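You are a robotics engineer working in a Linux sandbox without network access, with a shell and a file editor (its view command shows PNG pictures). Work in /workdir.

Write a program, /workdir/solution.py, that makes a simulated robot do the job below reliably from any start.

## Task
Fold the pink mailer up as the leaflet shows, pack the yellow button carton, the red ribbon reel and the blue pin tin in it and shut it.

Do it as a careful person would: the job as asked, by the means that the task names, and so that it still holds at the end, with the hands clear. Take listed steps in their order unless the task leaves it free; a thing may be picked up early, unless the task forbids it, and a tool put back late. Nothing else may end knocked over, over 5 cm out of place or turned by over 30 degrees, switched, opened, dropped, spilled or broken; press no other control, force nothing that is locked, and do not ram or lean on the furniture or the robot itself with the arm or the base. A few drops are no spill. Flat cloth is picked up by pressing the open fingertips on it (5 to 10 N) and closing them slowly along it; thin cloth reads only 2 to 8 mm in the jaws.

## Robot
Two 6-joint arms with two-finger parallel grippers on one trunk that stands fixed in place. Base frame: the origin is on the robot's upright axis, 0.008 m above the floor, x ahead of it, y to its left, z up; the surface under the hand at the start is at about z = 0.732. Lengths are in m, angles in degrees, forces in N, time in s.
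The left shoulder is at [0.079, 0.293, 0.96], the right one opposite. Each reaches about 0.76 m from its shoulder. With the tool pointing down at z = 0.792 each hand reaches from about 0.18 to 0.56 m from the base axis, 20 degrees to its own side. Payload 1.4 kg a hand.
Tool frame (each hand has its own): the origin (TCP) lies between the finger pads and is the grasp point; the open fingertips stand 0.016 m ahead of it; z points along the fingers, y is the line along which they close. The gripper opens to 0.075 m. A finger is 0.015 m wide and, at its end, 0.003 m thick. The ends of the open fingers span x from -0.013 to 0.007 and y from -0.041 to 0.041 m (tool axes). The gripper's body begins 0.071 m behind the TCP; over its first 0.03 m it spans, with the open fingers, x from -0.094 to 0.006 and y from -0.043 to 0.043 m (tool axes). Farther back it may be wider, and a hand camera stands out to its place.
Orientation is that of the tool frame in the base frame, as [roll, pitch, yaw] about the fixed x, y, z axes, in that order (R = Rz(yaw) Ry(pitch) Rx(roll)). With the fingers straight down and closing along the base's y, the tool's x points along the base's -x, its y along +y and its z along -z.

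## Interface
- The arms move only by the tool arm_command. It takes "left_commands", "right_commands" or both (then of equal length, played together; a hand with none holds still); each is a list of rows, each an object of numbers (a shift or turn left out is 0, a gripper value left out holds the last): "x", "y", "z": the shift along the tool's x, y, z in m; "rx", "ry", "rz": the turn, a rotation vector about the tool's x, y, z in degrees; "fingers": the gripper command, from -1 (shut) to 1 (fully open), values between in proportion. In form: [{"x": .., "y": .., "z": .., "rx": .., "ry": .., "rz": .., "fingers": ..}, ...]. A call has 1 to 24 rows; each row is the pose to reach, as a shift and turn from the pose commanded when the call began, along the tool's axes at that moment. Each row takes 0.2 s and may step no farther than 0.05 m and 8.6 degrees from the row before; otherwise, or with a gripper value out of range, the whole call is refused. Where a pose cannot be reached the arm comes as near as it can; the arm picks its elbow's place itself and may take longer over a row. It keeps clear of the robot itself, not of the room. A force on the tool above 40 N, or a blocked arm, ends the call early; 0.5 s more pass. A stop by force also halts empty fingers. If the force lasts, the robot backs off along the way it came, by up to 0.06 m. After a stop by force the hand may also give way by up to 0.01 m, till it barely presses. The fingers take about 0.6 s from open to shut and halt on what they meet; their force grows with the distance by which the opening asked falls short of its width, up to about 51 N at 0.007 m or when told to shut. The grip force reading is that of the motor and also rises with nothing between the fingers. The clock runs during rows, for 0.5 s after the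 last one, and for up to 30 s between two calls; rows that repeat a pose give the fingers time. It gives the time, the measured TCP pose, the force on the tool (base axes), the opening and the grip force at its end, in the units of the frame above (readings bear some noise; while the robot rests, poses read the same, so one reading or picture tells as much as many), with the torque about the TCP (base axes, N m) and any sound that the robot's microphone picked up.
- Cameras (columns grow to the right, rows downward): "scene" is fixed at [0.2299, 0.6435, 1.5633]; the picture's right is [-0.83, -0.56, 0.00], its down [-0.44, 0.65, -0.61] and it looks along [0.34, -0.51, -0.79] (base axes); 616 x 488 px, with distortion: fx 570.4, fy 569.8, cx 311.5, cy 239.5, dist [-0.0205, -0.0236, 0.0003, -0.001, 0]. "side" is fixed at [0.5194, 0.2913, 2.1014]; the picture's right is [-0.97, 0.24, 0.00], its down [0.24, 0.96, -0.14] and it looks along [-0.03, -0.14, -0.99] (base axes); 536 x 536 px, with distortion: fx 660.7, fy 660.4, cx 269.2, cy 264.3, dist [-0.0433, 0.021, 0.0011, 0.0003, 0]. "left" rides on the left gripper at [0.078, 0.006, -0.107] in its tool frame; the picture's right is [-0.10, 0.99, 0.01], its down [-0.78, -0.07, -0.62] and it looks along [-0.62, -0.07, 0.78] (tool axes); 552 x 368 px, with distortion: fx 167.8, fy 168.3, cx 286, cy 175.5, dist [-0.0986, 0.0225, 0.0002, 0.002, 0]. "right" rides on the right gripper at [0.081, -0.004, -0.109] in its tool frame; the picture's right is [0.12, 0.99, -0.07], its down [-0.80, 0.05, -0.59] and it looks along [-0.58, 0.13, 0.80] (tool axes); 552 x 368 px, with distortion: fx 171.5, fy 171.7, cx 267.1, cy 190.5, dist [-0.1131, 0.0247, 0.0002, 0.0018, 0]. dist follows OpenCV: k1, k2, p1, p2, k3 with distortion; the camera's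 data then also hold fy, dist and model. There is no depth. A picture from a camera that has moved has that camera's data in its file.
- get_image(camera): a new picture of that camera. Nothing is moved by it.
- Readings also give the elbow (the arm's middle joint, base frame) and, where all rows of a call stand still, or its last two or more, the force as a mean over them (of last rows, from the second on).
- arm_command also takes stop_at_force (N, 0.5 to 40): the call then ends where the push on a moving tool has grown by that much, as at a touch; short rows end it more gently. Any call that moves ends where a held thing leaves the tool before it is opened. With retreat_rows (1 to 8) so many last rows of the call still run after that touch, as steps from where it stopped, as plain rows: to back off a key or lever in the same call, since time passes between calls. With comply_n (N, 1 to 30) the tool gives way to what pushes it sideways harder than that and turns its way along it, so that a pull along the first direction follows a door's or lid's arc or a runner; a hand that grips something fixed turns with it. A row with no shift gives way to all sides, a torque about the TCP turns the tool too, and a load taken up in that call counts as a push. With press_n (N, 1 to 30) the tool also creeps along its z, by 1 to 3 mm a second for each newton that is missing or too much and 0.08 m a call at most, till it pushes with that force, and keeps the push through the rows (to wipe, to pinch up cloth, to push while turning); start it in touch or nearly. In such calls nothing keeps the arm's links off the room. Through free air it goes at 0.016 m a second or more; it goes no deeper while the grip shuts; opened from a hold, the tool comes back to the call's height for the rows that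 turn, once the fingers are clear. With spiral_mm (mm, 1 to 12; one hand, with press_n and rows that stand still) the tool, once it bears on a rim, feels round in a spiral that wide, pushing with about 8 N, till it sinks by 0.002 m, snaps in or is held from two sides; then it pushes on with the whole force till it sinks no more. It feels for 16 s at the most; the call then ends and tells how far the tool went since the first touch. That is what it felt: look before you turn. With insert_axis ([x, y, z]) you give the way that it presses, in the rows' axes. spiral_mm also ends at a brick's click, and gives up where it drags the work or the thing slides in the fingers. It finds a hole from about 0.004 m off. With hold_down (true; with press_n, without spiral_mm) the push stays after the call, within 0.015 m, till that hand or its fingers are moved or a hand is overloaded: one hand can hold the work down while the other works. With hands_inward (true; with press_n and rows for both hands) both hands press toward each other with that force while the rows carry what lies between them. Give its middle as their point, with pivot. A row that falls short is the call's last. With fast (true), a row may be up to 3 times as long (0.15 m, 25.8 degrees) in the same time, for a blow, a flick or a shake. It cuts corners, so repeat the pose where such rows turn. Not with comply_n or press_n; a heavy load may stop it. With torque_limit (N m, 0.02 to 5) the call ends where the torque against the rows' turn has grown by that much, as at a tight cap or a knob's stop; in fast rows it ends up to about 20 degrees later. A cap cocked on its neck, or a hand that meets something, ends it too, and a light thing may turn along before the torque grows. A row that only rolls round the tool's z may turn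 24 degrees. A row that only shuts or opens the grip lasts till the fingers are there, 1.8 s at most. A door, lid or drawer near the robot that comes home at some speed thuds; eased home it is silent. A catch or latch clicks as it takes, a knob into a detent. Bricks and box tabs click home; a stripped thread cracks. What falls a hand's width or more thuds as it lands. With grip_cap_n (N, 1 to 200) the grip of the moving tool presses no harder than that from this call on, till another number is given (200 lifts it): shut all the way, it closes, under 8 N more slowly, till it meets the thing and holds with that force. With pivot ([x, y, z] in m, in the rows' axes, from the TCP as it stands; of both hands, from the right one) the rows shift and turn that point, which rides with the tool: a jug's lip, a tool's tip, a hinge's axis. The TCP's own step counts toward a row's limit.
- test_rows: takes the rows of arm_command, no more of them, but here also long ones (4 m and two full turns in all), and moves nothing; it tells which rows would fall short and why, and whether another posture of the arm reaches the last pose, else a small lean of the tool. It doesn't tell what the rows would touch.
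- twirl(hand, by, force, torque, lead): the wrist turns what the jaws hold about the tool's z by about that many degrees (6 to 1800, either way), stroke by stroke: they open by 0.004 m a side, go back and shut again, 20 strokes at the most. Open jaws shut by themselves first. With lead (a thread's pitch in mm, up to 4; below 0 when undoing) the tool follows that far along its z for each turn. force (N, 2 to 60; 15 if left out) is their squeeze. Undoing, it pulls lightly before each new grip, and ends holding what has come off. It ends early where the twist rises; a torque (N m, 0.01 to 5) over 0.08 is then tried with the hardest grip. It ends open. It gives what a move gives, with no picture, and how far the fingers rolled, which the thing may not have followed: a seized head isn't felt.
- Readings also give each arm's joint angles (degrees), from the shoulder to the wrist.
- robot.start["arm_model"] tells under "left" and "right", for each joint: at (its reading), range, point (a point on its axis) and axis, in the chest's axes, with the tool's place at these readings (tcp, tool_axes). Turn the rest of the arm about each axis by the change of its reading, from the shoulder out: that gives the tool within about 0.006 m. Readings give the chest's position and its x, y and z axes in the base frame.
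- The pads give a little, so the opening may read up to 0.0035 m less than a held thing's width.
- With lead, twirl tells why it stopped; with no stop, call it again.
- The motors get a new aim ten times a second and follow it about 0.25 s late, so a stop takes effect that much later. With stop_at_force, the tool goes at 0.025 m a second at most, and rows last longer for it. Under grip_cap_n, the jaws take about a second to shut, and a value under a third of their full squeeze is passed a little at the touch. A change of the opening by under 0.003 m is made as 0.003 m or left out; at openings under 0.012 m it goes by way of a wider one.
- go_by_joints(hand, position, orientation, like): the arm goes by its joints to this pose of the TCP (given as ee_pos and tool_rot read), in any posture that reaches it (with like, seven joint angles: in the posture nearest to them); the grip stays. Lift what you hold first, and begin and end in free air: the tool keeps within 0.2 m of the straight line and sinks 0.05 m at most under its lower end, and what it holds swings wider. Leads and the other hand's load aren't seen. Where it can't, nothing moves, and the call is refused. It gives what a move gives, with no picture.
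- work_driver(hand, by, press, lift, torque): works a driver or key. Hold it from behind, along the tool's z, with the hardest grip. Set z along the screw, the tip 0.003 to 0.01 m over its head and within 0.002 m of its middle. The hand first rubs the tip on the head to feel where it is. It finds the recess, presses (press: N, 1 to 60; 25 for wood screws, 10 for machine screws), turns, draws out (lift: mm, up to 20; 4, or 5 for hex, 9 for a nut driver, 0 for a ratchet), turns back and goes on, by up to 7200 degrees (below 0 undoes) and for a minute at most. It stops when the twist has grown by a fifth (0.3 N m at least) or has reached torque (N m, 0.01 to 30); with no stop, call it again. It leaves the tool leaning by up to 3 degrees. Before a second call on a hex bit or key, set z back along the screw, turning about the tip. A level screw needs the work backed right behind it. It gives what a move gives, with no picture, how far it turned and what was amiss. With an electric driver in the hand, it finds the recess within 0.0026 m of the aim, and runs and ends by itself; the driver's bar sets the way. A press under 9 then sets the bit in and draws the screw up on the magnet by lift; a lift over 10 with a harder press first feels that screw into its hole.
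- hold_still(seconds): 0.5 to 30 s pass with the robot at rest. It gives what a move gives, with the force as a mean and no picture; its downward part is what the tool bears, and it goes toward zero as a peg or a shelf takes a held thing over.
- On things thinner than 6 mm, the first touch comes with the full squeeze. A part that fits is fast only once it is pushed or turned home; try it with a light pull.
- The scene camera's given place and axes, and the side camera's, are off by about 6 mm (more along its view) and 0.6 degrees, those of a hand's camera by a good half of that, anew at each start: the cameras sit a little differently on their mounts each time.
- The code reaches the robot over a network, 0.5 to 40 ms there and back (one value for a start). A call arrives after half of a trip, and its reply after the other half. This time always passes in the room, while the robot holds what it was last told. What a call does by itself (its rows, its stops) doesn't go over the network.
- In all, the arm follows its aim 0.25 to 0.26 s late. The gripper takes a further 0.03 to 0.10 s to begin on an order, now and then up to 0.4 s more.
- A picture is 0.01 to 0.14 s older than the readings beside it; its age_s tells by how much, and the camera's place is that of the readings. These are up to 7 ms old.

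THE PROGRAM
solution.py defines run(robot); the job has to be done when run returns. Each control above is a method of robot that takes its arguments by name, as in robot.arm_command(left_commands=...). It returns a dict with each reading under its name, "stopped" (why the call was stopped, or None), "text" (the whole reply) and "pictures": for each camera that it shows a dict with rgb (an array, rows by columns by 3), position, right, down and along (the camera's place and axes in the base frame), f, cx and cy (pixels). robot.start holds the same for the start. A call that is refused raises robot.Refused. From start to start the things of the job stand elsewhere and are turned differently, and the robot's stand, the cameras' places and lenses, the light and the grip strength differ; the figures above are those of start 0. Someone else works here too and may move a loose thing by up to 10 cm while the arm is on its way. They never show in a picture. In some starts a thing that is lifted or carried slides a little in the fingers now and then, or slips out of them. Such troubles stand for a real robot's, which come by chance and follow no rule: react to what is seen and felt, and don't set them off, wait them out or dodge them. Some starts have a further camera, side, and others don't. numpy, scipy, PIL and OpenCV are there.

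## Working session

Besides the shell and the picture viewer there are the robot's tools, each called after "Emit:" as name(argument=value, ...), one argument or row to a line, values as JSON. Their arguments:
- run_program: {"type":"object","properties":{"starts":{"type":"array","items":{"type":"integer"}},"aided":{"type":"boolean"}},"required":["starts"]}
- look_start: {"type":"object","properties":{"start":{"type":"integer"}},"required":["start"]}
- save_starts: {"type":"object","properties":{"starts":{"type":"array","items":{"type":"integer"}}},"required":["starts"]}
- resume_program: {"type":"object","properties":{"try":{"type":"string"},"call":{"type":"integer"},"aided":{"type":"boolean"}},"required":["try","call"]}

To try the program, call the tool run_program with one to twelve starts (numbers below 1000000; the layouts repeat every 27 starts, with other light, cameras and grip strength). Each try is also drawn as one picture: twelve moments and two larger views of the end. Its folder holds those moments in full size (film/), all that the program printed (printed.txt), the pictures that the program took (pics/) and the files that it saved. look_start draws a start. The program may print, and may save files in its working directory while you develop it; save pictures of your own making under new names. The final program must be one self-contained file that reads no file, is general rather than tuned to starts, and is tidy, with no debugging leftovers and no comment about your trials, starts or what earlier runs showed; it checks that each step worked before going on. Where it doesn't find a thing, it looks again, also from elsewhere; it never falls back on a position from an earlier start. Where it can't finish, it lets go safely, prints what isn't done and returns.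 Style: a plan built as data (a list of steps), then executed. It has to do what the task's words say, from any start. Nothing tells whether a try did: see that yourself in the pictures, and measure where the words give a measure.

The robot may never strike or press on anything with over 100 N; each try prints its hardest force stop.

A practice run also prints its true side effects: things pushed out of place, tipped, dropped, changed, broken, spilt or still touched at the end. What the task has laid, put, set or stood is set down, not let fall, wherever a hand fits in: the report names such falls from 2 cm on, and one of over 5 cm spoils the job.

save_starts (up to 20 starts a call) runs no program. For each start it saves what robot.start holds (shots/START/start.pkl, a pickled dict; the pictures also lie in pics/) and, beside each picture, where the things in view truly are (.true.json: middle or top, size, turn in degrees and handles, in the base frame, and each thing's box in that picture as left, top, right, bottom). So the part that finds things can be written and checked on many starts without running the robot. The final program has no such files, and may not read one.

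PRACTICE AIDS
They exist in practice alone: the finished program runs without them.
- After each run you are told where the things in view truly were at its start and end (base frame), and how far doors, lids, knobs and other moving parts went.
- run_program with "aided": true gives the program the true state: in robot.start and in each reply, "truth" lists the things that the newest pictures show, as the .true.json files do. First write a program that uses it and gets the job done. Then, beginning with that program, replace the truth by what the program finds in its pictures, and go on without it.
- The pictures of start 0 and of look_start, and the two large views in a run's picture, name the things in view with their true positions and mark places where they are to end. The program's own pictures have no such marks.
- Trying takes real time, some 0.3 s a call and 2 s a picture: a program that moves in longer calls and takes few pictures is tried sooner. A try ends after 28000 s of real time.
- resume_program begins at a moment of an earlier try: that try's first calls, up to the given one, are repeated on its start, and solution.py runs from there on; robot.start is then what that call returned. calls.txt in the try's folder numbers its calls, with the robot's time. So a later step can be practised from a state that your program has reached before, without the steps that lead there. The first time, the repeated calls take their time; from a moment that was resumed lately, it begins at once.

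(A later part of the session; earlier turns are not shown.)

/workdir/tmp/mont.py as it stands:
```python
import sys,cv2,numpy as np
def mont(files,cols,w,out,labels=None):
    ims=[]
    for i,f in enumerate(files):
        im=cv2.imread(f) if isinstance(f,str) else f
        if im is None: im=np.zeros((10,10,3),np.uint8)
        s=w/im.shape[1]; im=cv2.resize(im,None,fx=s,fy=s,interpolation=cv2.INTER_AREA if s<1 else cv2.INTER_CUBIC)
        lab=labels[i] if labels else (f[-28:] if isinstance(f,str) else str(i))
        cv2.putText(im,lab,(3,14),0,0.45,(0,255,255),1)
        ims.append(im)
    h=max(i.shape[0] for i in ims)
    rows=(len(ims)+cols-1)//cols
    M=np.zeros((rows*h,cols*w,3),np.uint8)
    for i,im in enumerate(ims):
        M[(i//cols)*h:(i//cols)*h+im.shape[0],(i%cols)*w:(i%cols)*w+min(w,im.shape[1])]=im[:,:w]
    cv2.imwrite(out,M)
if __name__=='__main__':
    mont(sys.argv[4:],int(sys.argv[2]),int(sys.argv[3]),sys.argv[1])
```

```bash
cd /workdir; python3 - <<'E'
import json,glob,pickle,numpy as np
acc={}
for s in range(27):
    T={}
    for f in glob.glob(f'/workdir/shots/{s}/pics/*.true.json'):
        for t in json.load(open(f))['things']: T[t['name']]=t
    d=pickle.load(open(f'shots/{s}/start.pkl','rb'))
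    m=T['pink mailer']; c=np.array(m['centre']); a=np.radians(m['yaw']+90)
    R=np.array([[np.cos(a),np.sin(a),0],[-np.sin(a),np.cos(a),0],[0,0,1]])
    print(s,m['centre'],m['size'][:2],m['yaw']+90,'side' in d['pictures'],[T[n]['centre'][:2] for n in ['yellow button carton','red ribbon reel','blue pin tin']], d['pictures']['scene']['position'].round(2), d['pictures']['scene']['f'])
    for n,t in T.items():
        if 'pivot' in t:
            acc.setdefault(n,[]).append(np.r_[R@(t['centre']-c),R@(t['pivot']-c),R@(t['handles'][0]-c) if 'handles' in t else [0,0,0],t['now'],t['shut_open']])
for n,v in acc.items(): print(n,len(v),np.mean(v,0).round(4)[[0,1,3,4,5,6,7,9,10,11]],np.std(v,0).max().round(4))
E
```

```text
0 [0.378, 0.192, 0.734] [0.186, 0.118] -12.0 True [[0.511, -0.102], [0.351, -0.118], [0.424, -0.13]] [0.23 0.64 1.56] 570.4
1 [0.348, 0.169, 0.737] [0.186, 0.118] 24.0 True [[0.399, -0.129], [0.487, -0.105], [0.55, -0.132]] [0.07 0.71 1.38] 537.0
2 [0.405, 0.257, 0.737] [0.186, 0.118] 31.0 True [[0.556, -0.042], [0.399, -0.123], [0.475, -0.063]] [0.06 0.67 1.54] 509.1
3 [0.313, 0.127, 0.736] [0.186, 0.118] 23.0 True [[0.428, -0.195], [0.293, -0.126], [0.347, -0.159]] [-0.01  0.96  1.59] 664.7
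4 [0.41, 0.11, 0.742] [0.186, 0.118] -6.0 True [[0.528, -0.243], [0.454, -0.218], [0.363, -0.253]] [-0.67  0.96  1.71] 671.3
5 [0.387, 0.133, 0.736] [0.186, 0.118] -10.0 True [[0.31, -0.183], [0.465, -0.143], [0.367, -0.157]] [0.3  0.81 1.31] 586.9
6 [0.451, 0.136, 0.732] [0.186, 0.118] 17.0 True [[0.698, -0.179], [0.535, -0.164], [0.607, -0.198]] [-0.08  0.89  1.55] 671.3
7 [0.348, 0.094, 0.741] [0.186, 0.118] 11.0 True [[0.457, -0.227], [0.307, -0.225], [0.376, -0.238]] [0.27 0.63 1.46] 509.3
8 [0.358, 0.214, 0.735] [0.186, 0.118] -21.0 True [[0.476, -0.058], [0.314, -0.066], [0.384, -0.085]] [0.13 0.68 1.48] 671.3
9 [0.43, 0.134, 0.738] [0.186, 0.118] 3.0 True [[0.417, -0.137], [0.561, -0.151], [0.483, -0.173]] [0.05 1.26 1.84] 658.1
10 [0.402, 0.138, 0.749] [0.186, 0.118] -14.0 True [[0.51, -0.096], [0.338, -0.173], [0.409, -0.143]] [0.29 0.65 1.51] 566.8
11 [0.331, 0.151, 0.733] [0.186, 0.118] -1.0 True [[0.486, -0.178], [0.299, -0.206], [0.389, -0.201]] [0.25 0.62 1.5 ] 499.7
12 [0.373, 0.041, 0.742] [0.186, 0.118] 16.0 True [[0.544, -0.279], [0.389, -0.329], [0.469, -0.297]] [0.34 0.46 1.58] 490.8
13 [0.364, 0.246, 0.732] [0.186, 0.118] -3.0 True [[0.498, -0.085], [0.328, -0.121], [0.395, -0.131]] [0.14 1.19 1.49] 678.1
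14 [0.328, 0.175, 0.739] [0.186, 0.118] 11.0 True [[0.494, -0.106], [0.328, -0.105], [0.426, -0.086]] [0.14 0.8  1.34] 581.3
15 [0.366, 0.208, 0.732] [0.186, 0.118] 11.0 True [[0.532, -0.127], [0.347, -0.077], [0.413, -0.114]] [-0.05  0.86  1.71] 684.8
16 [0.389, 0.14, 0.748] [0.186, 0.118] 6.0 True [[0.512, -0.166], [0.335, -0.176], [0.405, -0.172]] [-0.22  0.73  2.2 ] 658.1
17 [0.374, 0.052, 0.751] [0.186, 0.118] 25.0 True [[0.405, -0.229], [0.56, -0.22], [0.469, -0.194]] [ 0.28 -0.71  1.32] 642.2
18 [0.429, 0.195, 0.737] [0.186, 0.118] -11.0 True [[0.521, -0.06], [0.687, -0.058], [0.616, -0.074]] [ 0.42 -0.77  1.44] 671.3
19 [0.379, 0.203, 0.746] [0.186, 0.118] -12.0 True [[0.596, -0.03], [0.409, -0.075], [0.482, -0.056]] [-0.1  -0.68  2.11] 678.1
20 [0.413, 0.133, 0.744] [0.186, 0.118] -41.0 True [[0.419, -0.159], [0.278, -0.122], [0.351, -0.122]] [0.18 0.71 1.39] 605.0
21 [0.468, 0.069, 0.74] [0.186, 0.118] 10.0 True [[0.567, -0.22], [0.472, -0.22], [0.418, -0.189]] [0.4  0.76 1.39] 533.7
22 [0.341, 0.09, 0.732] [0.186, 0.118] -21.0 True [[0.49, -0.22], [0.336, -0.217], [0.406, -0.246]] [0.23 0.68 1.38] 568.3
23 [0.468, 0.202, 0.746] [0.186, 0.118] 30.0 True [[0.589, -0.066], [0.389, -0.115], [0.493, -0.114]] [0.53 0.8  1.44] 509.9
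24 [0.472, 0.167, 0.739] [0.186, 0.118] -1.0 True [[0.399, -0.132], [0.473, -0.148], [0.557, -0.185]] [ 0.34 -0.56  1.67] 658.1
25 [0.401, 0.124, 0.748] [0.186, 0.118] -4.0 True [[0.638, -0.203], [0.468, -0.184], [0.563, -0.222]] [0.32 0.62 1.5 ] 503.5
26 [0.465, 0.047, 0.743] [0.186, 0.118] -13.0 True [[0.434, -0.251], [0.598, -0.246], [0.517, -0.233]] [ 0.23 -0.58  1.66] 658.1
pink mailer front wall 27 [-9.02e-02  0.00e+00 -5.91e-02 -1.00e-04  0.00e+00  0.00e+00  0.00e+00
  0.00e+00  9.00e+01  0.00e+00] 0.0007
pink mailer right outer wall 27 [ 0.     -0.125   0.     -0.0934  0.      0.      0.      0.     90.
  0.    ] 0.0007
pink mailer back wall 27 [9.07e-02 1.00e-04 5.90e-02 1.00e-04 0.00e+00 0.00e+00 0.00e+00 0.00e+00
 9.00e+01 0.00e+00] 0.0006
pink mailer right front ear 27 [-8.910e-02 -1.162e-01 -9.110e-02 -9.000e-02  0.000e+00 -8.520e-02
 -1.370e-01  0.000e+00  9.000e+01  0.000e+00] 0.0007
pink mailer right wall top 23 [-1.000e-04 -1.599e-01 -1.000e-04 -1.563e-01  0.000e+00  0.000e+00
  0.000e+00  0.000e+00  9.000e+01  0.000e+00] 0.0009
pink mailer right back ear 22 [ 8.930e-02 -1.162e-01  9.140e-02 -8.980e-02  0.000e+00  8.550e-02
 -1.369e-01  0.000e+00  9.000e+01  0.000e+00] 0.0007
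pink mailer left outer wall 27 [1.000e-04 1.249e-01 1.000e-04 9.330e-02 0.000e+00 0.000e+00 0.000e+00
 0.000e+00 9.000e+01 0.000e+00] 0.0009
pink mailer right inner wall 23 [-0.000e+00 -1.942e-01 -1.000e-04 -1.631e-01  0.000e+00 -1.000e-04
 -2.175e-01  0.000e+00  9.000e+01  0.000e+00] 0.001
pink mailer left front ear 27 [-8.910e-02  1.162e-01 -9.130e-02  8.980e-02  0.000e+00 -8.520e-02
  1.369e-01  0.000e+00  9.000e+01  0.000e+00] 0.0009
pink mailer left back ear 14 [8.930e-02 1.160e-01 9.130e-02 8.970e-02 0.000e+00 8.540e-02 1.367e-01
 0.000e+00 9.000e+01 0.000e+00] 0.0009
pink mailer left wall top 20 [0.000e+00 1.597e-01 1.000e-04 1.564e-01 0.000e+00 0.000e+00 0.000e+00
 0.000e+00 9.000e+01 0.000e+00] 0.0011
pink mailer left inner wall 9 [-3.000e-04  1.940e-01 -2.000e-04  1.629e-01  0.000e+00 -5.000e-04
  2.173e-01  0.000e+00  9.000e+01  0.000e+00] 0.0011
pink mailer right lid wing 4 [ 1.803e-01 -1.052e-01  1.780e-01 -8.170e-02  0.000e+00  1.923e-01
 -1.276e-01  0.000e+00  9.000e+01  0.000e+00] 0.0009
pink mailer lid 2 [1.795e-01 1.000e-03 1.221e-01 5.000e-04 0.000e+00 0.000e+00 0.000e+00
 0.000e+00 9.000e+01 0.000e+00] 0.0011
pink mailer left lid wing 2 [1.795e-01 1.063e-01 1.773e-01 8.260e-02 0.000e+00 1.917e-01 1.287e-01
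 0.000e+00 9.000e+01 0.000e+00] 0.0007
```

```bash
cd /workdir; cat > tmp/lib.py <<'E'
import json,glob,pickle,numpy as np,cv2
def load(s):
    T={}
    for f in glob.glob(f'/workdir/shots/{s}/pics/*.true.json'):
        for t in json.load(open(f))['things']: T[t['name']]=t
    return pickle.load(open(f'/workdir/shots/{s}/start.pkl','rb')),T
def project(cam,P):
    d=np.asarray(P,float)-np.asarray(cam['position'])
    z=d@np.asarray(cam['along']); x=d@np.asarray(cam['right'])/z; y=d@np.asarray(cam['down'])/z
    k1,k2,p1,p2,k3=cam.get('dist',[0]*5)
    r=x*x+y*y; g=1+k1*r+k2*r*r+k3*r**3
    xd=x*g+2*p1*x*y+p2*(r+2*x*x); yd=y*g+p1*(r+2*y*y)+2*p2*x*y
    return np.stack([cam['f']*xd+cam['cx'],cam.get('fy',cam['f'])*yd+cam['cy']],-1)
E
python3 - <<'E'
import sys; sys.path.insert(0,'tmp')
from lib import *
from mont import mont
ims=[];big=[]
for s in range(27):
    d,T=load(s); m=T['pink mailer']; c=np.array(m['centre']); 
    l=np.array(T['pink mailer left outer wall']['centre'])-T['pink mailer right outer wall']['centre']
    a=np.arctan2(l[1],l[0])-np.pi/2
    U=np.array([np.cos(a),np.sin(a),0]);V=np.array([-np.sin(a),np.cos(a),0])
    uu,vv=np.meshgrid(0.32-np.arange(960)*0.0005,0.25-np.arange(1000)*0.0005,indexing='ij')
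    P=c+[0,0,0.0015]+uu[...,None]*U+vv[...,None]*V
    cam=d['pictures']['side']; q=project(cam,P).astype(np.float32)
    ims.append(cv2.remap(cam['rgb'],q[...,0],q[...,1],cv2.INTER_CUBIC)[...,::-1])
    if s in (1,7,8,5):
        cam2=d['pictures']['scene']; q=project(cam2,P).astype(np.float32)
        im=cv2.remap(cam2['rgb'],q[...,0],q[...,1],cv2.INTER_CUBIC)[...,::-1].copy()
        cv2.imwrite(f'tmp/ortho{s}.png',im)
    uu,vv=np.meshgrid(1.0-np.arange(400)*0.0025,0.7-np.arange(480)*0.0025,indexing='ij')
    P=np.stack([uu,vv,uu*0+c[2]],-1);q=project(cam,P).astype(np.float32)
    big.append(cv2.remap(cam['rgb'],q[...,0],q[...,1],cv2.INTER_CUBIC)[...,::-1].copy())
    print(s,[(k,p.get('model')) for k,p in d['pictures'].items() if p.get('model')!='radial'],cam['position'].round(2),cam['f'],cam['rgb'].shape,d['pictures']['left']['rgb'].shape,d['pictures']['left']['f'],d['pictures']['scene']['rgb'].shape)
mont(big,6,320,'tmp/a.png')
E
```

```text
0 [] [0.52 0.29 2.1 ] 660.7 (536, 536, 3) (368, 552, 3) 167.8 (488, 616, 3)
1 [] [0.29 0.16 1.73] 419.1 (536, 536, 3) (368, 552, 3) 153.7 (488, 616, 3)
2 [] [0.84 0.41 2.13] 680.7 (536, 536, 3) (368, 552, 3) 180.9 (488, 616, 3)
3 [] [0.26 0.33 1.7 ] 462.0 (536, 536, 3) (368, 552, 3) 191.7 (488, 616, 3)
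4 [] [0.29 0.28 1.79] 444.1 (536, 536, 3) (368, 552, 3) 173.9 (488, 616, 3)
5 [] [0.12 0.42 2.03] 588.8 (536, 536, 3) (368, 552, 3) 194.4 (488, 616, 3)
6 [] [0.35 0.26 1.79] 499.8 (536, 536, 3) (368, 552, 3) 181.0 (488, 616, 3)
7 [] [0.55 0.04 1.72] 500.4 (536, 536, 3) (368, 552, 3) 182.4 (488, 616, 3)
8 [] [0.75 0.14 2.01] 673.9 (536, 536, 3) (368, 552, 3) 164.7 (488, 616, 3)
9 [] [0.17 0.27 2.1 ] 568.9 (536, 536, 3) (368, 552, 3) 194.7 (488, 616, 3)
10 [] [0.56 0.39 2.05] 680.7 (536, 536, 3) (368, 552, 3) 165.4 (488, 616, 3)
11 [] [0.6  0.11 1.7 ] 494.4 (536, 536, 3) (368, 552, 3) 153.3 (488, 616, 3)
12 [] [0.63 0.17 2.07] 667.3 (536, 536, 3) (368, 552, 3) 170.5 (488, 616, 3)
13 [] [0.32 0.43 1.72] 469.9 (536, 536, 3) (368, 552, 3) 192.3 (488, 616, 3)
14 [] [0.42 0.21 2.09] 687.5 (536, 536, 3) (368, 552, 3) 167.9 (488, 616, 3)
15 [] [0.24 0.32 1.69] 472.5 (536, 536, 3) (368, 552, 3) 143.4 (488, 616, 3)
16 [] [ 0.7  -0.11  1.68] 512.5 (536, 536, 3) (368, 552, 3) 161.8 (488, 616, 3)
17 [] [0.32 0.18 1.73] 453.4 (536, 536, 3) (368, 552, 3) 169.9 (488, 616, 3)
18 [] [0.31 0.25 1.81] 536.7 (536, 536, 3) (368, 552, 3) 187.2 (488, 616, 3)
19 [] [0.15 0.37 2.03] 694.4 (536, 536, 3) (368, 552, 3) 171.9 (488, 616, 3)
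20 [] [0.3  0.15 1.73] 465.7 (536, 536, 3) (368, 552, 3) 164.8 (488, 616, 3)
21 [] [0.39 0.19 1.78] 413.8 (536, 536, 3) (368, 552, 3) 286.6 (488, 616, 3)
22 [] [0.17 0.31 2.02] 671.1 (536, 536, 3) (368, 552, 3) 334.7 (488, 616, 3)
23 [] [ 0.46 -0.06  1.87] 595.9 (536, 536, 3) (368, 552, 3) 171.3 (488, 616, 3)
24 [] [0.35 0.29 1.79] 449.4 (536, 536, 3) (368, 552, 3) 162.7 (488, 616, 3)
25 [] [0.54 0.21 2.08] 673.9 (536, 536, 3) (368, 552, 3) 180.2 (488, 616, 3)
26 [] [0.33 0.08 1.8 ] 489.4 (536, 536, 3) (368, 552, 3) 181.7 (488, 616, 3)
```

View /workdir/tmp/a.png

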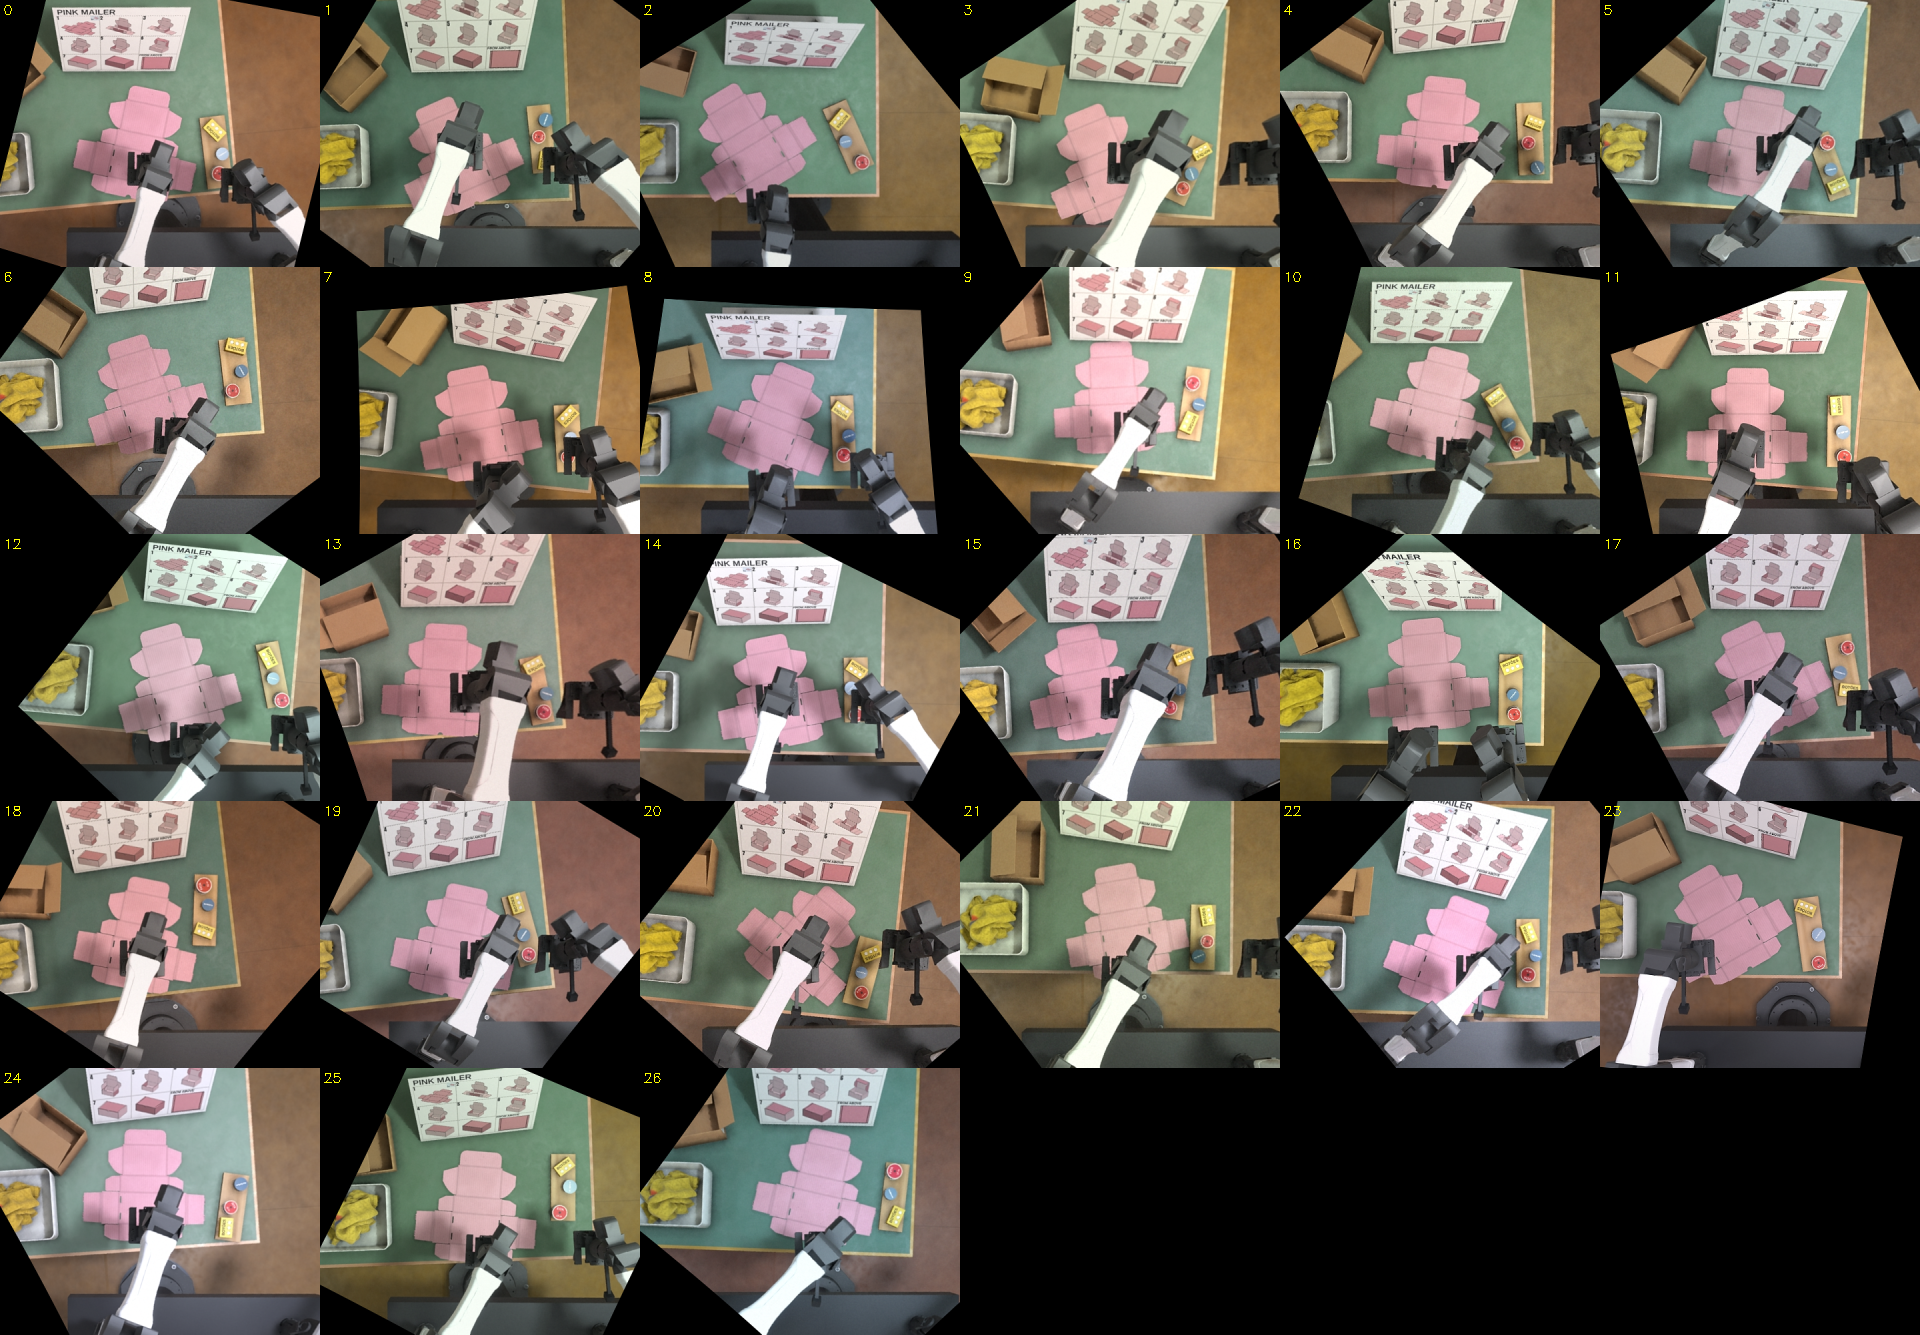

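View /workdir/tmp/ortho8.png

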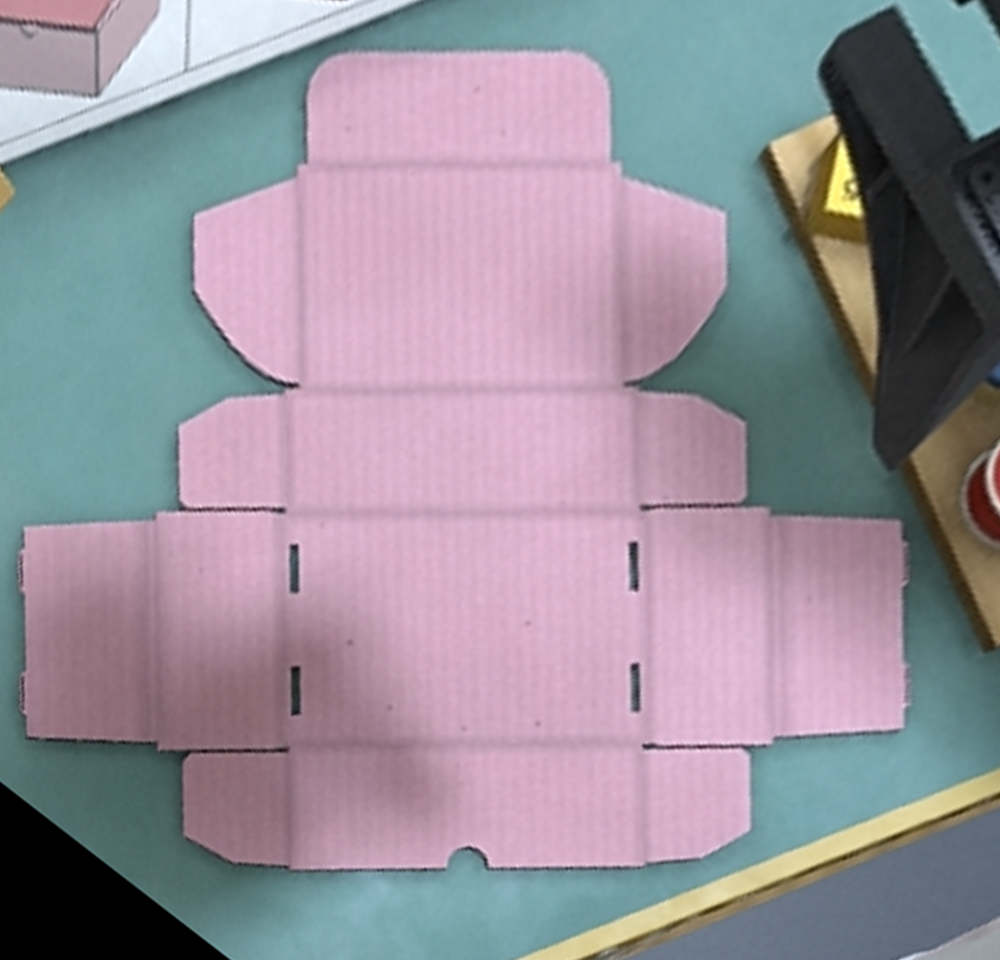

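```bash
cd /workdir; cat > solution.py <<'E'
import os, time, numpy as np, cv2
from scipy.spatial.transform import Rotation as Rot
def Rm(rpy): return Rot.from_euler('xyz',rpy,degrees=True).as_matrix()
def rpy(R): return Rot.from_matrix(R).as_euler('xyz',degrees=True).tolist()
def run(robot):
    print(os.getcwd(), os.listdir('.'))
    s=robot.start
    print([k for k in s])
    cam=s['pictures']['scene']
    p=cam['position']+0.36*cam['along']+0.07*cam['down']
    d=np.array(cam['down']);r=np.array(cam['right']);a=np.array(cam['along'])
    for x,y,z in [(r,-a,d),(a,r,d),(-a,-r,d)]:
        R=np.stack([x,y,z],1); print(np.linalg.det(R))
        try:
            t=time.time();o=robot.go_by_joints(hand='left',position=p.tolist(),orientation=rpy(R)); print(p,rpy(R),o['text'],time.time()-t)
        except robot.Refused as e: print('refused',e); continue
        t=time.time();o=robot.get_image(camera='scene'); print('IMG',list(o),o['text'],time.time()-t)
        t=time.time();o=robot.arm_command(left_commands=[{'fingers':-1}]); print('CMD',list(o),list(o['pictures']),o['text'],time.time()-t)
        o=robot.get_image(camera='scene')
        o=robot.get_image(camera='left')
        o=robot.arm_command(left_commands=[{'fingers':1}])
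    o=robot.test_rows(left_commands=[{'z':0.1},{'z':1.0}]); print(o)
E
```

```text
(no output)
```

Emit:
run_program(
  starts=[0],
  aided=true,
)

```text
start 0: the program ran to its end; ended at 0 s after 4 calls; force stops 0; side effects: none; picture: runs/003_start0/film.png
truly, at the start (base frame, m): pink mailer middle [0.378, 0.192, 0.734], turned -102.0 degrees; yellow button carton middle [0.511, -0.102, 0.75], turned 46.0 degrees; pink mailer inside top [0.382, 0.191, 0.735], turned -102.0 degrees; red ribbon reel middle [0.351, -0.118, 0.749], turned 149.0 degrees; blue pin tin middle [0.424, -0.13, 0.749], turned 121.0 degrees; pink mailer front wall middle [0.29, 0.21, 0.734], turned to 0.0 degrees (shut 90.0, open 0.0); pink mailer right outer wall middle [0.352, 0.069, 0.734], turned to -0.0 degrees (shut 90.0, open 0.0); pink mailer back wall middle [0.467, 0.173, 0.734], turned to -0.0 degrees (shut 90.0, open 0.0); pink mailer right front ear middle [0.267, 0.096, 0.734], turned to -0.0 degrees (shut 90.0, open 0.0); pink mailer right wall top middle [0.345, 0.035, 0.734], turned to 0.0 degrees (shut 90.0, open 0.0); pink mailer right back ear middle [0.441, 0.06, 0.734], turned to 0.0 degrees (shut 90.0, open 0.0); pink mailer left outer wall middle [0.404, 0.314, 0.734], turned to -0.0 degrees (shut 90.0, open 0.0); pink mailer right inner wall middle [0.338, 0.002, 0.734], turned to 0.0 degrees (shut 90.0, open 0.0); pink mailer left front ear middle [0.315, 0.324, 0.734], turned to -0.0 degrees (shut 90.0, open 0.0); notions board middle [0.429, -0.112, 0.737], turned -83.0 degrees; pink mailer left back ear middle [0.489, 0.287, 0.734], turned to 0.0 degrees (shut 90.0, open 0.0)
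truly, at the end (base frame, m): pink mailer middle [0.378, 0.192, 0.734], turned -102.0 degrees; yellow button carton middle [0.511, -0.102, 0.75], turned 46.0 degrees; pink mailer inside top [0.382, 0.191, 0.735], turned -102.0 degrees; red ribbon reel middle [0.351, -0.118, 0.749], turned 149.0 degrees; blue pin tin middle [0.424, -0.13, 0.749], turned 121.0 degrees; pink mailer front wall middle [0.29, 0.21, 0.734], turned to 0.0 degrees (shut 90.0, open 0.0); pink mailer right outer wall middle [0.352, 0.069, 0.734], turned to -0.0 degrees (shut 90.0, open 0.0); pink mailer back wall middle [0.467, 0.173, 0.734], turned to -0.0 degrees (shut 90.0, open 0.0); pink mailer right front ear middle [0.267, 0.096, 0.734], turned to -0.0 degrees (shut 90.0, open 0.0); pink mailer right wall top middle [0.345, 0.035, 0.734], turned to 0.0 degrees (shut 90.0, open 0.0); pink mailer right back ear middle [0.441, 0.06, 0.734], turned to 0.0 degrees (shut 90.0, open 0.0); pink mailer left outer wall middle [0.404, 0.314, 0.734], turned to -0.0 degrees (shut 90.0, open 0.0); pink mailer right inner wall middle [0.338, 0.002, 0.734], turned to 0.0 degrees (shut 90.0, open 0.0); pink mailer left front ear middle [0.315, 0.324, 0.734], turned to -0.0 degrees (shut 90.0, open 0.0); notions board middle [0.429, -0.112, 0.737], turned -83.0 degrees; pink mailer left back ear middle [0.489, 0.287, 0.734], turned to 0.0 degrees (shut 90.0, open 0.0)
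truly, parts that move: pink mailer front wall turns from 90 (shut) to 0 (open) degrees: 0 at the start, 0 to 0 on the way, 0 at the end; pink mailer right outer wall turns from 90 (shut) to 0 (open) degrees: -0 at the start, -0 to -0 on the way, -0 at the end; pink mailer back wall turns from 90 (shut) to 0 (open) degrees: -0 at the start, -0 to -0 on the way, -0 at the end; pink mailer right front ear turns from 90 (shut) to 0 (open) degrees: -0 at the start, -0 to -0 on the way, -0 at the end; pink mailer right wall top turns from 90 (shut) to 0 (open) degrees: 0 at the start, 0 to 0 on the way, 0 at the end; pink mailer right back ear turns from 90 (shut) to 0 (open) degrees: 0 at the start, 0 to 0 on the way, 0 at the end; pink mailer left outer wall turns from 90 (shut) to 0 (open) degrees: -0 at the start, -0 to -0 on the way, -0 at the end; pink mailer right inner wall turns from 90 (shut) to 0 (open) degrees: 0 at the start, 0 to 0 on the way, 0 at the end
ed ribbon reel', 'centre': [0.351, -0.118, 0.749], 'size': [0.054, 0.054, 0.016], 'yaw': 149.0, 'tilt': 0, 'foot_top_z': [0.741, 0.757]}, {'name': 'blue pin tin', 'centre': [0.424, -0.13, 0.749], 'size': [0.047, 0.047, 0.016], 'yaw': 121.0, 'tilt': 0, 'foot_top_z': [0.741, 0.757]}, {'name': 'pink mailer front wall', 'centre': [0.29, 0.21, 0.734], 'moves': 'turns', 'axis': [0.2, 0.98, 0.0], 'pivot': [0.32, 0.204, 0.734], 'now': 0.0, 'shut_open': [90.0, 0.0]}, {'name': 'pink mailer right outer wall', 'centre': [0.352, 0.069, 0.734], 'moves': 'turns', 'axis': [-0.98, 0.2, 0.0], 'pivot': [0.359, 0.1, 0.734], 'now': -0.0, 'shut_open': [90.0, 0.0]}, {'name': 'pink mailer back wall', 'centre': [0.467, 0.173, 0.734], 'moves': 'turns', 'axis': [-0.2, -0.98, 0.0], 'pivot': [0.436, 0.18, 0.734], 'now': -0.0, 'shut_open':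 [90.0, 0.0]}, {'name': 'pink mailer right front ear', 'centre': [0.267, 0.096, 0.734], 'handles': [[0.266, 0.075, 0.734]], 'moves': 'turns', 'axis': [-0.98, 0.2, 0.0], 'pivot': [0.27, 0.122, 0.734], 'now': -0.0, 'shut_open': [90.0, 0.0]}, {'name': 'pink mailer right wall top', 'centre': [0.345, 0.035, 0.734], 'moves': 'turns', 'axis': [-0.98, 0.2, 0.0], 'pivot': [0.346, 0.039, 0.734], 'now': 0.0, 'shut_open': [90.0, 0.0]}, {'name': 'pink mailer right back ear', 'centre': [0.441, 0.06, 0.734], 'handles': [[0.433, 0.04, 0.734]], 'moves': 'turns', 'axis': [-0.98, 0.2, 0.0], 'pivot': [0.449, 0.085, 0.734], 'now': 0.0, 'shut_open': [90.0, 0.0]}, {'name': 'pink mailer left outer wall', 'centre': [0.404, 0.314, 0.734], 'moves': 'turns', 'axis': [0.98, -0.2, 0.0], 'pivot': [0.397, 0.283, 0.734], 'now': -0.0, 'shut_open': [90.0, 0.0]}, {'name': 'pink mailer right inner wall', 'centre': [0.338, 0.002, 0.734], 'handles': [[0.333, -0.021, 0.734]], 'moves': 'turns', 'axis': [-0.98, 0.2, 0.0], 'pivot': [0.345, 0.032, 0.734], 'now': 0.0, 'shut_open': [90.0, 0.0]}, {'name': 'pink mailer left front ear', 'centre': [0.315, 0.324, 0.734], 'handles': [[0.323, 0.343, 0.734]], 'moves': 'turns', 'axis': [0.98, -0.2, 0.0], 'pivot': [0.307, 0.298, 0.734], 'now': -0.0, 'shut_open': [90.0, 0.0]}, {'name': 'notions board', 'centre': [0.429, -0.112, 0.737], 'size': [0.095, 0.269, 0.009], 'yaw': -83.0, 'tilt': 0, 'foot_top_z': [0.732, 0.741]}, {'name': 'pink mailer left back ear', 'centre': [0.489, 0.287, 0.734], 'handles': [[0.489, 0.308, 0.734]], 'moves': 'turns', 'axis': [0.98, -0.2, 0.0], 'pivot': [0.486, 0.261, 0.734], 'now': 0.0, 'shut_open': [90.0, 0.0]}], 'pictures': {}}
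```

```bash
cd /workdir; ls -R runs/003_start0 | head -30; cut -c1-700 runs/003_start0/printed.txt; cat runs/003_start0/calls.txt
```

```text
runs/003_start0:
calls.txt
film
film.png
pics
printed.txt
solution.py

runs/003_start0/film:
00_0s.png
01_0s.png
02_0s.png
03_0s.png
04_0s.png
05_0s.png
06_0s.png
07_0s.png
08_0s.png
09_0s.png
10_0s.png
11_0s.png

runs/003_start0/pics:
000_left.json
000_left.png
000_right.json
000_right.png
000_scene.json
000_scene.png
000_side.json
/workdir/runs/003_start0 ['.link', 'solution.py', 'printed.txt', 'pics']
['stopped', 'text', 'clock', 'left_ee_pos', 'left_tool_rot', 'left_wrist_force', 'left_torque', 'left_grip_width', 'left_gripper_force', 'left_joint angles', 'left_elbow', 'right_ee_pos', 'right_tool_rot', 'right_wrist_force', 'right_torque', 'right_grip_width', 'right_gripper_force', 'right_joint angles', 'right_elbow', 'chest position', 'chest axes', 'truth', 'pictures', 'arm_model']
0.9999330029649999
refused it found no way there; nothing moved
0.9999330029650001
refused it found no way there; nothing moved
0.9999330029650001
refused it found no way there; nothing moved
{'stopped': None, 'text': 'left hand would fall short: row 2 (row 2: joint 2 at its end (1 is at the shoulder); short by 0.426 m and 0.0 degrees; no clear posture reaches the last pose from here)', 'left hand would fall short': 'row 2 (row 2: joint 2 at its end (1 is at the shoulder); short by 0.426 m and 0.0 degrees; no clear posture reaches the last pose from here)', 'truth': [{'name': 'pink mailer', 'centre': [0.378, 0.192, 0.734], 'size': [0.186, 0.118, 0.003], 'yaw': -102.0, 'tilt': 0, 'foot_top_z': [0.732, 0.735]}, {'name': 'yellow button carton', 'centre': [0.511, -0.102, 0.75], 'size': [0.076, 0.048, 0.016], 'yaw': 46.0, 'tilt': 0, 'foot_top_z': [0.741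, 0.758]}, {'name': 'pink mailer
1 0.1 s test_rows
```

```bash
cd /workdir; mkdir -p dev; cat > dev/kin.py <<'E'
import numpy as np
from scipy.spatial.transform import Rotation as Rot
def Rm(rpy): return Rot.from_euler('xyz',rpy,degrees=True).as_matrix()
def rpy(R): return Rot.from_matrix(R).as_euler('xyz',degrees=True).tolist()
def rot(axis,deg):
    a=np.asarray(axis,float); a=a/np.linalg.norm(a); t=np.radians(deg)
    K=np.array([[0,-a[2],a[1]],[a[2],0,-a[0]],[-a[1],a[0],0]])
    return np.eye(3)+np.sin(t)*K+(1-np.cos(t))*K@K
class Kin:
    def __init__(s,start,side):
        m=start['arm_model'][side]; ix=[0,1,3,4,5,6]
        C=np.array(start['chest axes']).T; c=np.array(start['chest position'])
        s.at=np.array(m['at'])[ix]; s.rng=np.array(m['range'])[ix]
        s.pt=np.array(m['point'])[ix]@C.T+c; s.ax=np.array(m['axis'])[ix]@C.T
        s.tcp=C@m['tcp']+c; s.R=Rm(start[side+'_tool_rot'])
    def fk(s,q,full=False):
        R=np.eye(3);t=np.zeros(3);pts=[];axs=[]
        for i in range(6):
            pts.append(R@s.pt[i]+t);axs.append(R@s.ax[i])
            Q=rot(s.ax[i],q[i]-s.at[i]); t=t+R@(s.pt[i]-Q@s.pt[i]); R=R@Q
        p=R@s.tcp+t
        if full: return p,R@s.R,np.array(pts),np.array(axs)
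        return p,R@s.R
    def ik(s,p,R,q=None,n=40):
        q=np.array(s.at if q is None else q,float)
        for _ in range(n):
            pp,RR,pts,axs=s.fk(q,True)
            e=np.r_[p-pp,0.2*Rot.from_matrix(R@RR.T).as_rotvec()]
            if np.linalg.norm(e)<2e-4: break
            J=np.r_[np.cross(axs,pp-pts).T,0.2*axs.T]
            d=np.degrees(np.linalg.solve(J.T@J+1e-4*np.eye(6),J.T@e)); d*=min(1,25/np.abs(d).max())
            q=np.clip(q+d,s.rng[:,0],s.rng[:,1])
        return q,np.linalg.norm(e)
E
python3 - <<'E'
import sys; sys.path[:0]=['tmp','dev']
from lib import *; from kin import *
np.set_printoptions(precision=3,suppress=True,linewidth=200)
d,T=load(0)
for side in('left','right'):
  K=Kin(d,side)
  p,R,pts,axs=K.fk(K.at,True); print((pts-p)@R, (axs)@R)
K=Kin(d,'left')
# reach in the arm's plane: pitch (0 = down, + = fingers point away)
for z in (0.75,0.82,0.9):
  print('z',z)
  for r in (0.15,0.2,0.25,0.3,0.35,0.4,0.45,0.5,0.55,0.6,0.65,0.7):
    ok=[]
    for pitch in range(-90,100,5):
        R=rot([0,1,0],-pitch)@Rm([180,0,180]); q,e=K.ik(np.array([0.06+r,0.3,z]),R)
        if e<1e-3: ok.append(pitch)
    print('  r',r,ok[:1],ok[-1:])
cam=d['pictures']['scene']
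E
```

```text
[[ 0.296  0.124  0.021]
 [ 0.277  0.117 -0.019]
 [ 0.193  0.083 -0.267]
 [-0.044 -0.001 -0.24 ]
 [-0.081 -0.013 -0.166]
 [-0.044  0.    -0.131]] [[ 0.003  0.017  1.   ]
 [-0.336  0.942 -0.015]
 [-0.336  0.942 -0.015]
 [-0.336  0.942 -0.015]
 [-0.942 -0.336 -0.001]
 [ 0.     0.001 -1.   ]]
[[ 0.258 -0.189  0.05 ]
 [ 0.241 -0.178  0.009]
 [ 0.171 -0.132 -0.241]
 [-0.044  0.001 -0.24 ]
 [-0.077  0.021 -0.166]
 [-0.044  0.    -0.131]] [[-0.003  0.012 -1.   ]
 [ 0.527  0.85   0.009]
 [ 0.527  0.85   0.009]
 [ 0.527  0.85   0.009]
 [ 0.85  -0.527  0.   ]
 [-0.001 -0.001  1.   ]]
z 0.75
  r 0.15 [-75] [20]
  r 0.2 [-60] [30]
  r 0.25 [-50] [45]
  r 0.3 [-40] [55]
  r 0.35 [-30] [60]
  r 0.4 [-20] [65]
  r 0.45 [-10] [70]
  r 0.5 [5] [75]
  r 0.55 [15] [85]
  r 0.6 [30] [90]
  r 0.65 [40] [95]
  r 0.7 [55] [95]
z 0.82
  r 0.15 [-70] [35]
  r 0.2 [-55] [40]
  r 0.25 [-45] [50]
  r 0.3 [-35] [60]
  r 0.35 [-25] [70]
  r 0.4 [-15] [75]
  r 0.45 [-5] [75]
  r 0.5 [5] [80]
  r 0.55 [20] [90]
  r 0.6 [30] [95]
  r 0.65 [40] [95]
  r 0.7 [55] [95]
z 0.9
  r 0.15 [-50] [50]
  r 0.2 [-40] [60]
  r 0.25 [-30] [65]
  r 0.3 [-25] [70]
  r 0.35 [-15] [80]
  r 0.4 [-5] [85]
  r 0.45 [0] [85]
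  r 0.5 [10] [90]
  r 0.55 [25] [95]
  r 0.6 [35] [95]
  r 0.65 [45] [95]
  r 0.7 [60] [95]
```

```bash
cd /workdir; cat > solution.py <<'E'
import sys; sys.path[:0]=['/workdir/dev']
import os, time, numpy as np, cv2, pickle
from kin import *
def run(robot):
    s=robot.start; log=open('log.txt','w')
    def P(*a): print(*a,file=log,flush=True)
    cam=s['pictures']['scene']; K=Kin(s,'left')
    p=cam['position']+0.40*cam['along']-0.06*cam['right']
    d=np.array(cam['down']);r=np.array(cam['right']);a=np.array(cam['along'])
    z=-r; out=[]
    for x in [-d,-a,d,a]:
        R=np.stack([x,np.cross(z,x),z],1); R=Rm(rpy(R))
        q,e=K.ik(p,R); P(q,e)
        try:
            t=time.time();o=robot.go_by_joints(hand='left',position=p.tolist(),orientation=rpy(R)); P(p,rpy(R),o['text'],time.time()-t)
        except robot.Refused as e: P('refused',e); continue
        t=time.time();o1=robot.get_image(camera='scene'); P('IMG',list(o1),o1['text'],time.time()-t); out.append((o,o1))
        t=time.time();o=robot.arm_command(left_commands=[{'fingers':-1}]); P('CMD',list(o),list(o['pictures']),o['text'],time.time()-t)
        o1=robot.get_image(camera='scene'); out.append((o,o1))
        o1=robot.get_image(camera='left')
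        o=robot.arm_command(left_commands=[{'fingers':1}])
    pickle.dump(out,open('out.pkl','wb'))
E
```

```text
(no output)
```

Emit:
run_program(
  starts=[0],
  aided=true,
)

```text
start 0: the program ran to its end; ended at 7 s after 14 calls; force stops 0; side effects: none; picture: runs/004_start0/film.png
truly, at the start (base frame, m): pink mailer middle [0.378, 0.192, 0.734], turned -102.0 degrees; yellow button carton middle [0.511, -0.102, 0.75], turned 46.0 degrees; pink mailer inside top [0.382, 0.191, 0.735], turned -102.0 degrees; red ribbon reel middle [0.351, -0.118, 0.749], turned 149.0 degrees; blue pin tin middle [0.424, -0.13, 0.749], turned 121.0 degrees; pink mailer front wall middle [0.29, 0.21, 0.734], turned to 0.0 degrees (shut 90.0, open 0.0); pink mailer right outer wall middle [0.352, 0.069, 0.734], turned to -0.0 degrees (shut 90.0, open 0.0); pink mailer back wall middle [0.467, 0.173, 0.734], turned to -0.0 degrees (shut 90.0, open 0.0); pink mailer right front ear middle [0.267, 0.096, 0.734], turned to -0.0 degrees (shut 90.0, open 0.0); pink mailer right wall top middle [0.345, 0.035, 0.734], turned to 0.0 degrees (shut 90.0, open 0.0); pink mailer right back ear middle [0.441, 0.06, 0.734], turned to 0.0 degrees (shut 90.0, open 0.0); pink mailer left outer wall middle [0.404, 0.314, 0.734], turned to -0.0 degrees (shut 90.0, open 0.0); pink mailer right inner wall middle [0.338, 0.002, 0.734], turned to 0.0 degrees (shut 90.0, open 0.0); pink mailer left front ear middle [0.315, 0.324, 0.734], turned to -0.0 degrees (shut 90.0, open 0.0); notions board middle [0.429, -0.112, 0.737], turned -83.0 degrees; pink mailer left back ear middle [0.489, 0.287, 0.734], turned to 0.0 degrees (shut 90.0, open 0.0)
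truly, at the end (base frame, m): pink mailer middle [0.378, 0.192, 0.734], turned -102.0 degrees; yellow button carton middle [0.511, -0.102, 0.75], turned 46.0 degrees; pink mailer inside top [0.382, 0.191, 0.735], turned -102.0 degrees; red ribbon reel middle [0.351, -0.118, 0.749], turned 149.0 degrees; blue pin tin middle [0.424, -0.13, 0.749], turned 121.0 degrees; pink mailer right inner wall middle [0.338, 0.002, 0.734], turned to 0.0 degrees (shut 90.0, open 0.0); notions board middle [0.429, -0.112, 0.737], turned -83.0 degrees; pink mailer right wall top middle [0.345, 0.035, 0.734], turned to 0.0 degrees (shut 90.0, open 0.0); pink mailer right outer wall middle [0.352, 0.069, 0.734], turned to -0.0 degrees (shut 90.0, open 0.0); pink mailer right front ear middle [0.267, 0.096, 0.734], turned to -0.0 degrees (shut 90.0, open 0.0); pink mailer right back ear middle [0.441, 0.06, 0.734], turned to 0.0 degrees (shut 90.0, open 0.0); pink mailer right lid wing middle [0.533, 0.052, 0.734], turned to 0.0 degrees (shut 90.0, open 0.0); pink mailer front wall middle [0.29, 0.21, 0.734], turned to 0.0 degrees (shut 90.0, open 0.0); pink mailer back wall middle [0.467, 0.173, 0.734], turned to -0.0 degrees (shut 90.0, open 0.0); pink mailer lid middle [0.554, 0.155, 0.734], turned to -0.0 degrees (shut 90.0, open 0.0)
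truly, parts that move: pink mailer front wall turns from 90 (shut) to 0 (open) degrees: 0 at the start, 0 to 0 on the way, 0 at the end; pink mailer right outer wall turns from 90 (shut) to 0 (open) degrees: -0 at the start, -0 to -0 on the way, -0 at the end; pink mailer back wall turns from 90 (shut) to 0 (open) degrees: -0 at the start, -0 to -0 on the way, -0 at the end; pink mailer right front ear turns from 90 (shut) to 0 (open) degrees: -0 at the start, -0 to -0 on the way, -0 at the end; pink mailer right wall top turns from 90 (shut) to 0 (open) degrees: 0 at the start, 0 to 0 on the way, 0 at the end; pink mailer right back ear turns from 90 (shut) to 0 (open) degrees: 0 at the start, 0 to 0 on the way, 0 at the end; pink mailer left outer wall turns from 90 (shut) to 0 (open) degrees: -0 at the start, -0 to -0 on the way, -0 at the end; pink mailer right inner wall turns from 90 (shut) to 0 (open) degrees: 0 at the start, 0 to 0 on the way, 0 at the end
```

```bash
cd /workdir; ls runs/004_start0/pics | grep png; grep -v "^right\|^chest\|torque\|elbow" runs/004_start0/log.txt | cut -c1-420; cat runs/004_start0/calls.txt
```

```text
000_left.png
000_right.png
000_scene.png
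000_side.png
004_scene.png
006_scene.png
007_left.png
010_scene.png
012_scene.png
013_left.png
[-28.9242628  -26.32933269 124.83388871  -8.52193738  95.33751472
 118.        ] 0.03472655497214178
refused it found no way there; nothing moved
[ -13.38092181  -23.00085316  125.12808191  -12.05573342  110.86729712
 -118.        ] 0.0866807882341325
refused it found no way there; nothing moved
[-12.38775262 -20.53591898 108.95290768   1.61052972 111.79534113
 -52.27259525] 2.847957036824717e-06
[0.417206 0.47462  1.2471  ] [89.99974988845935, 37.7627653987961, 124.1950147085047] clock: 1.2
left_ee_pos: [0.414, 0.4663, 1.2556]
left_tool_rot: [89.8, 42.4, 122.1]
left_wrist_force: [0.6, 0.3, 2.5]
left_grip_width: 0.075
left_gripper_force: 0.1
left_joint angles: [-12.2, -21.6, 0.0, 107.0, 4.4, 110.0, -47.7]
IMG ['stopped', 'text', 'taken', 'truth', 'pictures'] taken 0.6080281734466553
left_ee_pos: [0.4155, 0.4711, 1.2521]
left_tool_rot: [89.8, 38.8, 123.1]
left_wrist_force: [0.1, 0.1, 2.5]
left_mean force: [-0.29, 0.17, 1.73]
left_grip_width: 0.0
left_gripper_force: 39.5
left_joint angles: [-12.3, -21.0, 0.0, 108.0, 2.8, 110.9, -51.2]
left joints allow a turn about the tool's z of: [60.0, -170.0]
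[-26.84778114 -23.33635572 108.82265845   4.47130253  97.34294015
  37.70718474] 0.0001463626215077577
[0.417206 0.47462  1.2471  ] [-89.99871225848638, 52.23573279005332, -55.80294792999108] clock: 4.8
left_ee_pos: [0.4186, 0.4811, 1.2505]
left_tool_rot: [-87.8, 56.5, -52.5]
left_wrist_force: [2.4, 0.0, 1.9]
left_grip_width: 0.075
left_gripper_force: 0.1
left_joint angles: [-26.3, -22.5, 0.0, 108.1, 3.1, 99.3, 33.2]
IMG ['stopped', 'text', 'taken', 'truth', 'pictures'] taken 0.5454635620117188
left_ee_pos: [0.4205, 0.4776, 1.2505]
left_tool_rot: [-88.7, 53.0, -54.0]
left_wrist_force: [1.6, 0.5, 0.7]
left_mean force: [1.71, 0.04, 0.76]
left_grip_width: 0.0
left_gripper_force: 39.5
left_joint angles: [-26.4, -22.4, 0.0, 108.1, 3.5, 98.5, 36.9]
left joints allow a turn about the tool's z of: [150.0, -80.0]
1 1.2 s go_by_joints
2 1.2 s get_image
3 2.4 s arm_command
4 2.4 s get_image
5 2.4 s get_image
6 3.5 s arm_command
7 4.8 s go_by_joints
8 4.8 s get_image
9 5.9 s arm_command
10 6.0 s get_image
11 6.0 s get_image
12 7.1 s arm_command
```

```bash
cd /workdir; python3 tmp/mont.py tmp/a.png 3 640 runs/004_start0/pics/{004_scene,006_scene,007_left,010_scene,012_scene,000_left}.png
```

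```text
(no output)
```

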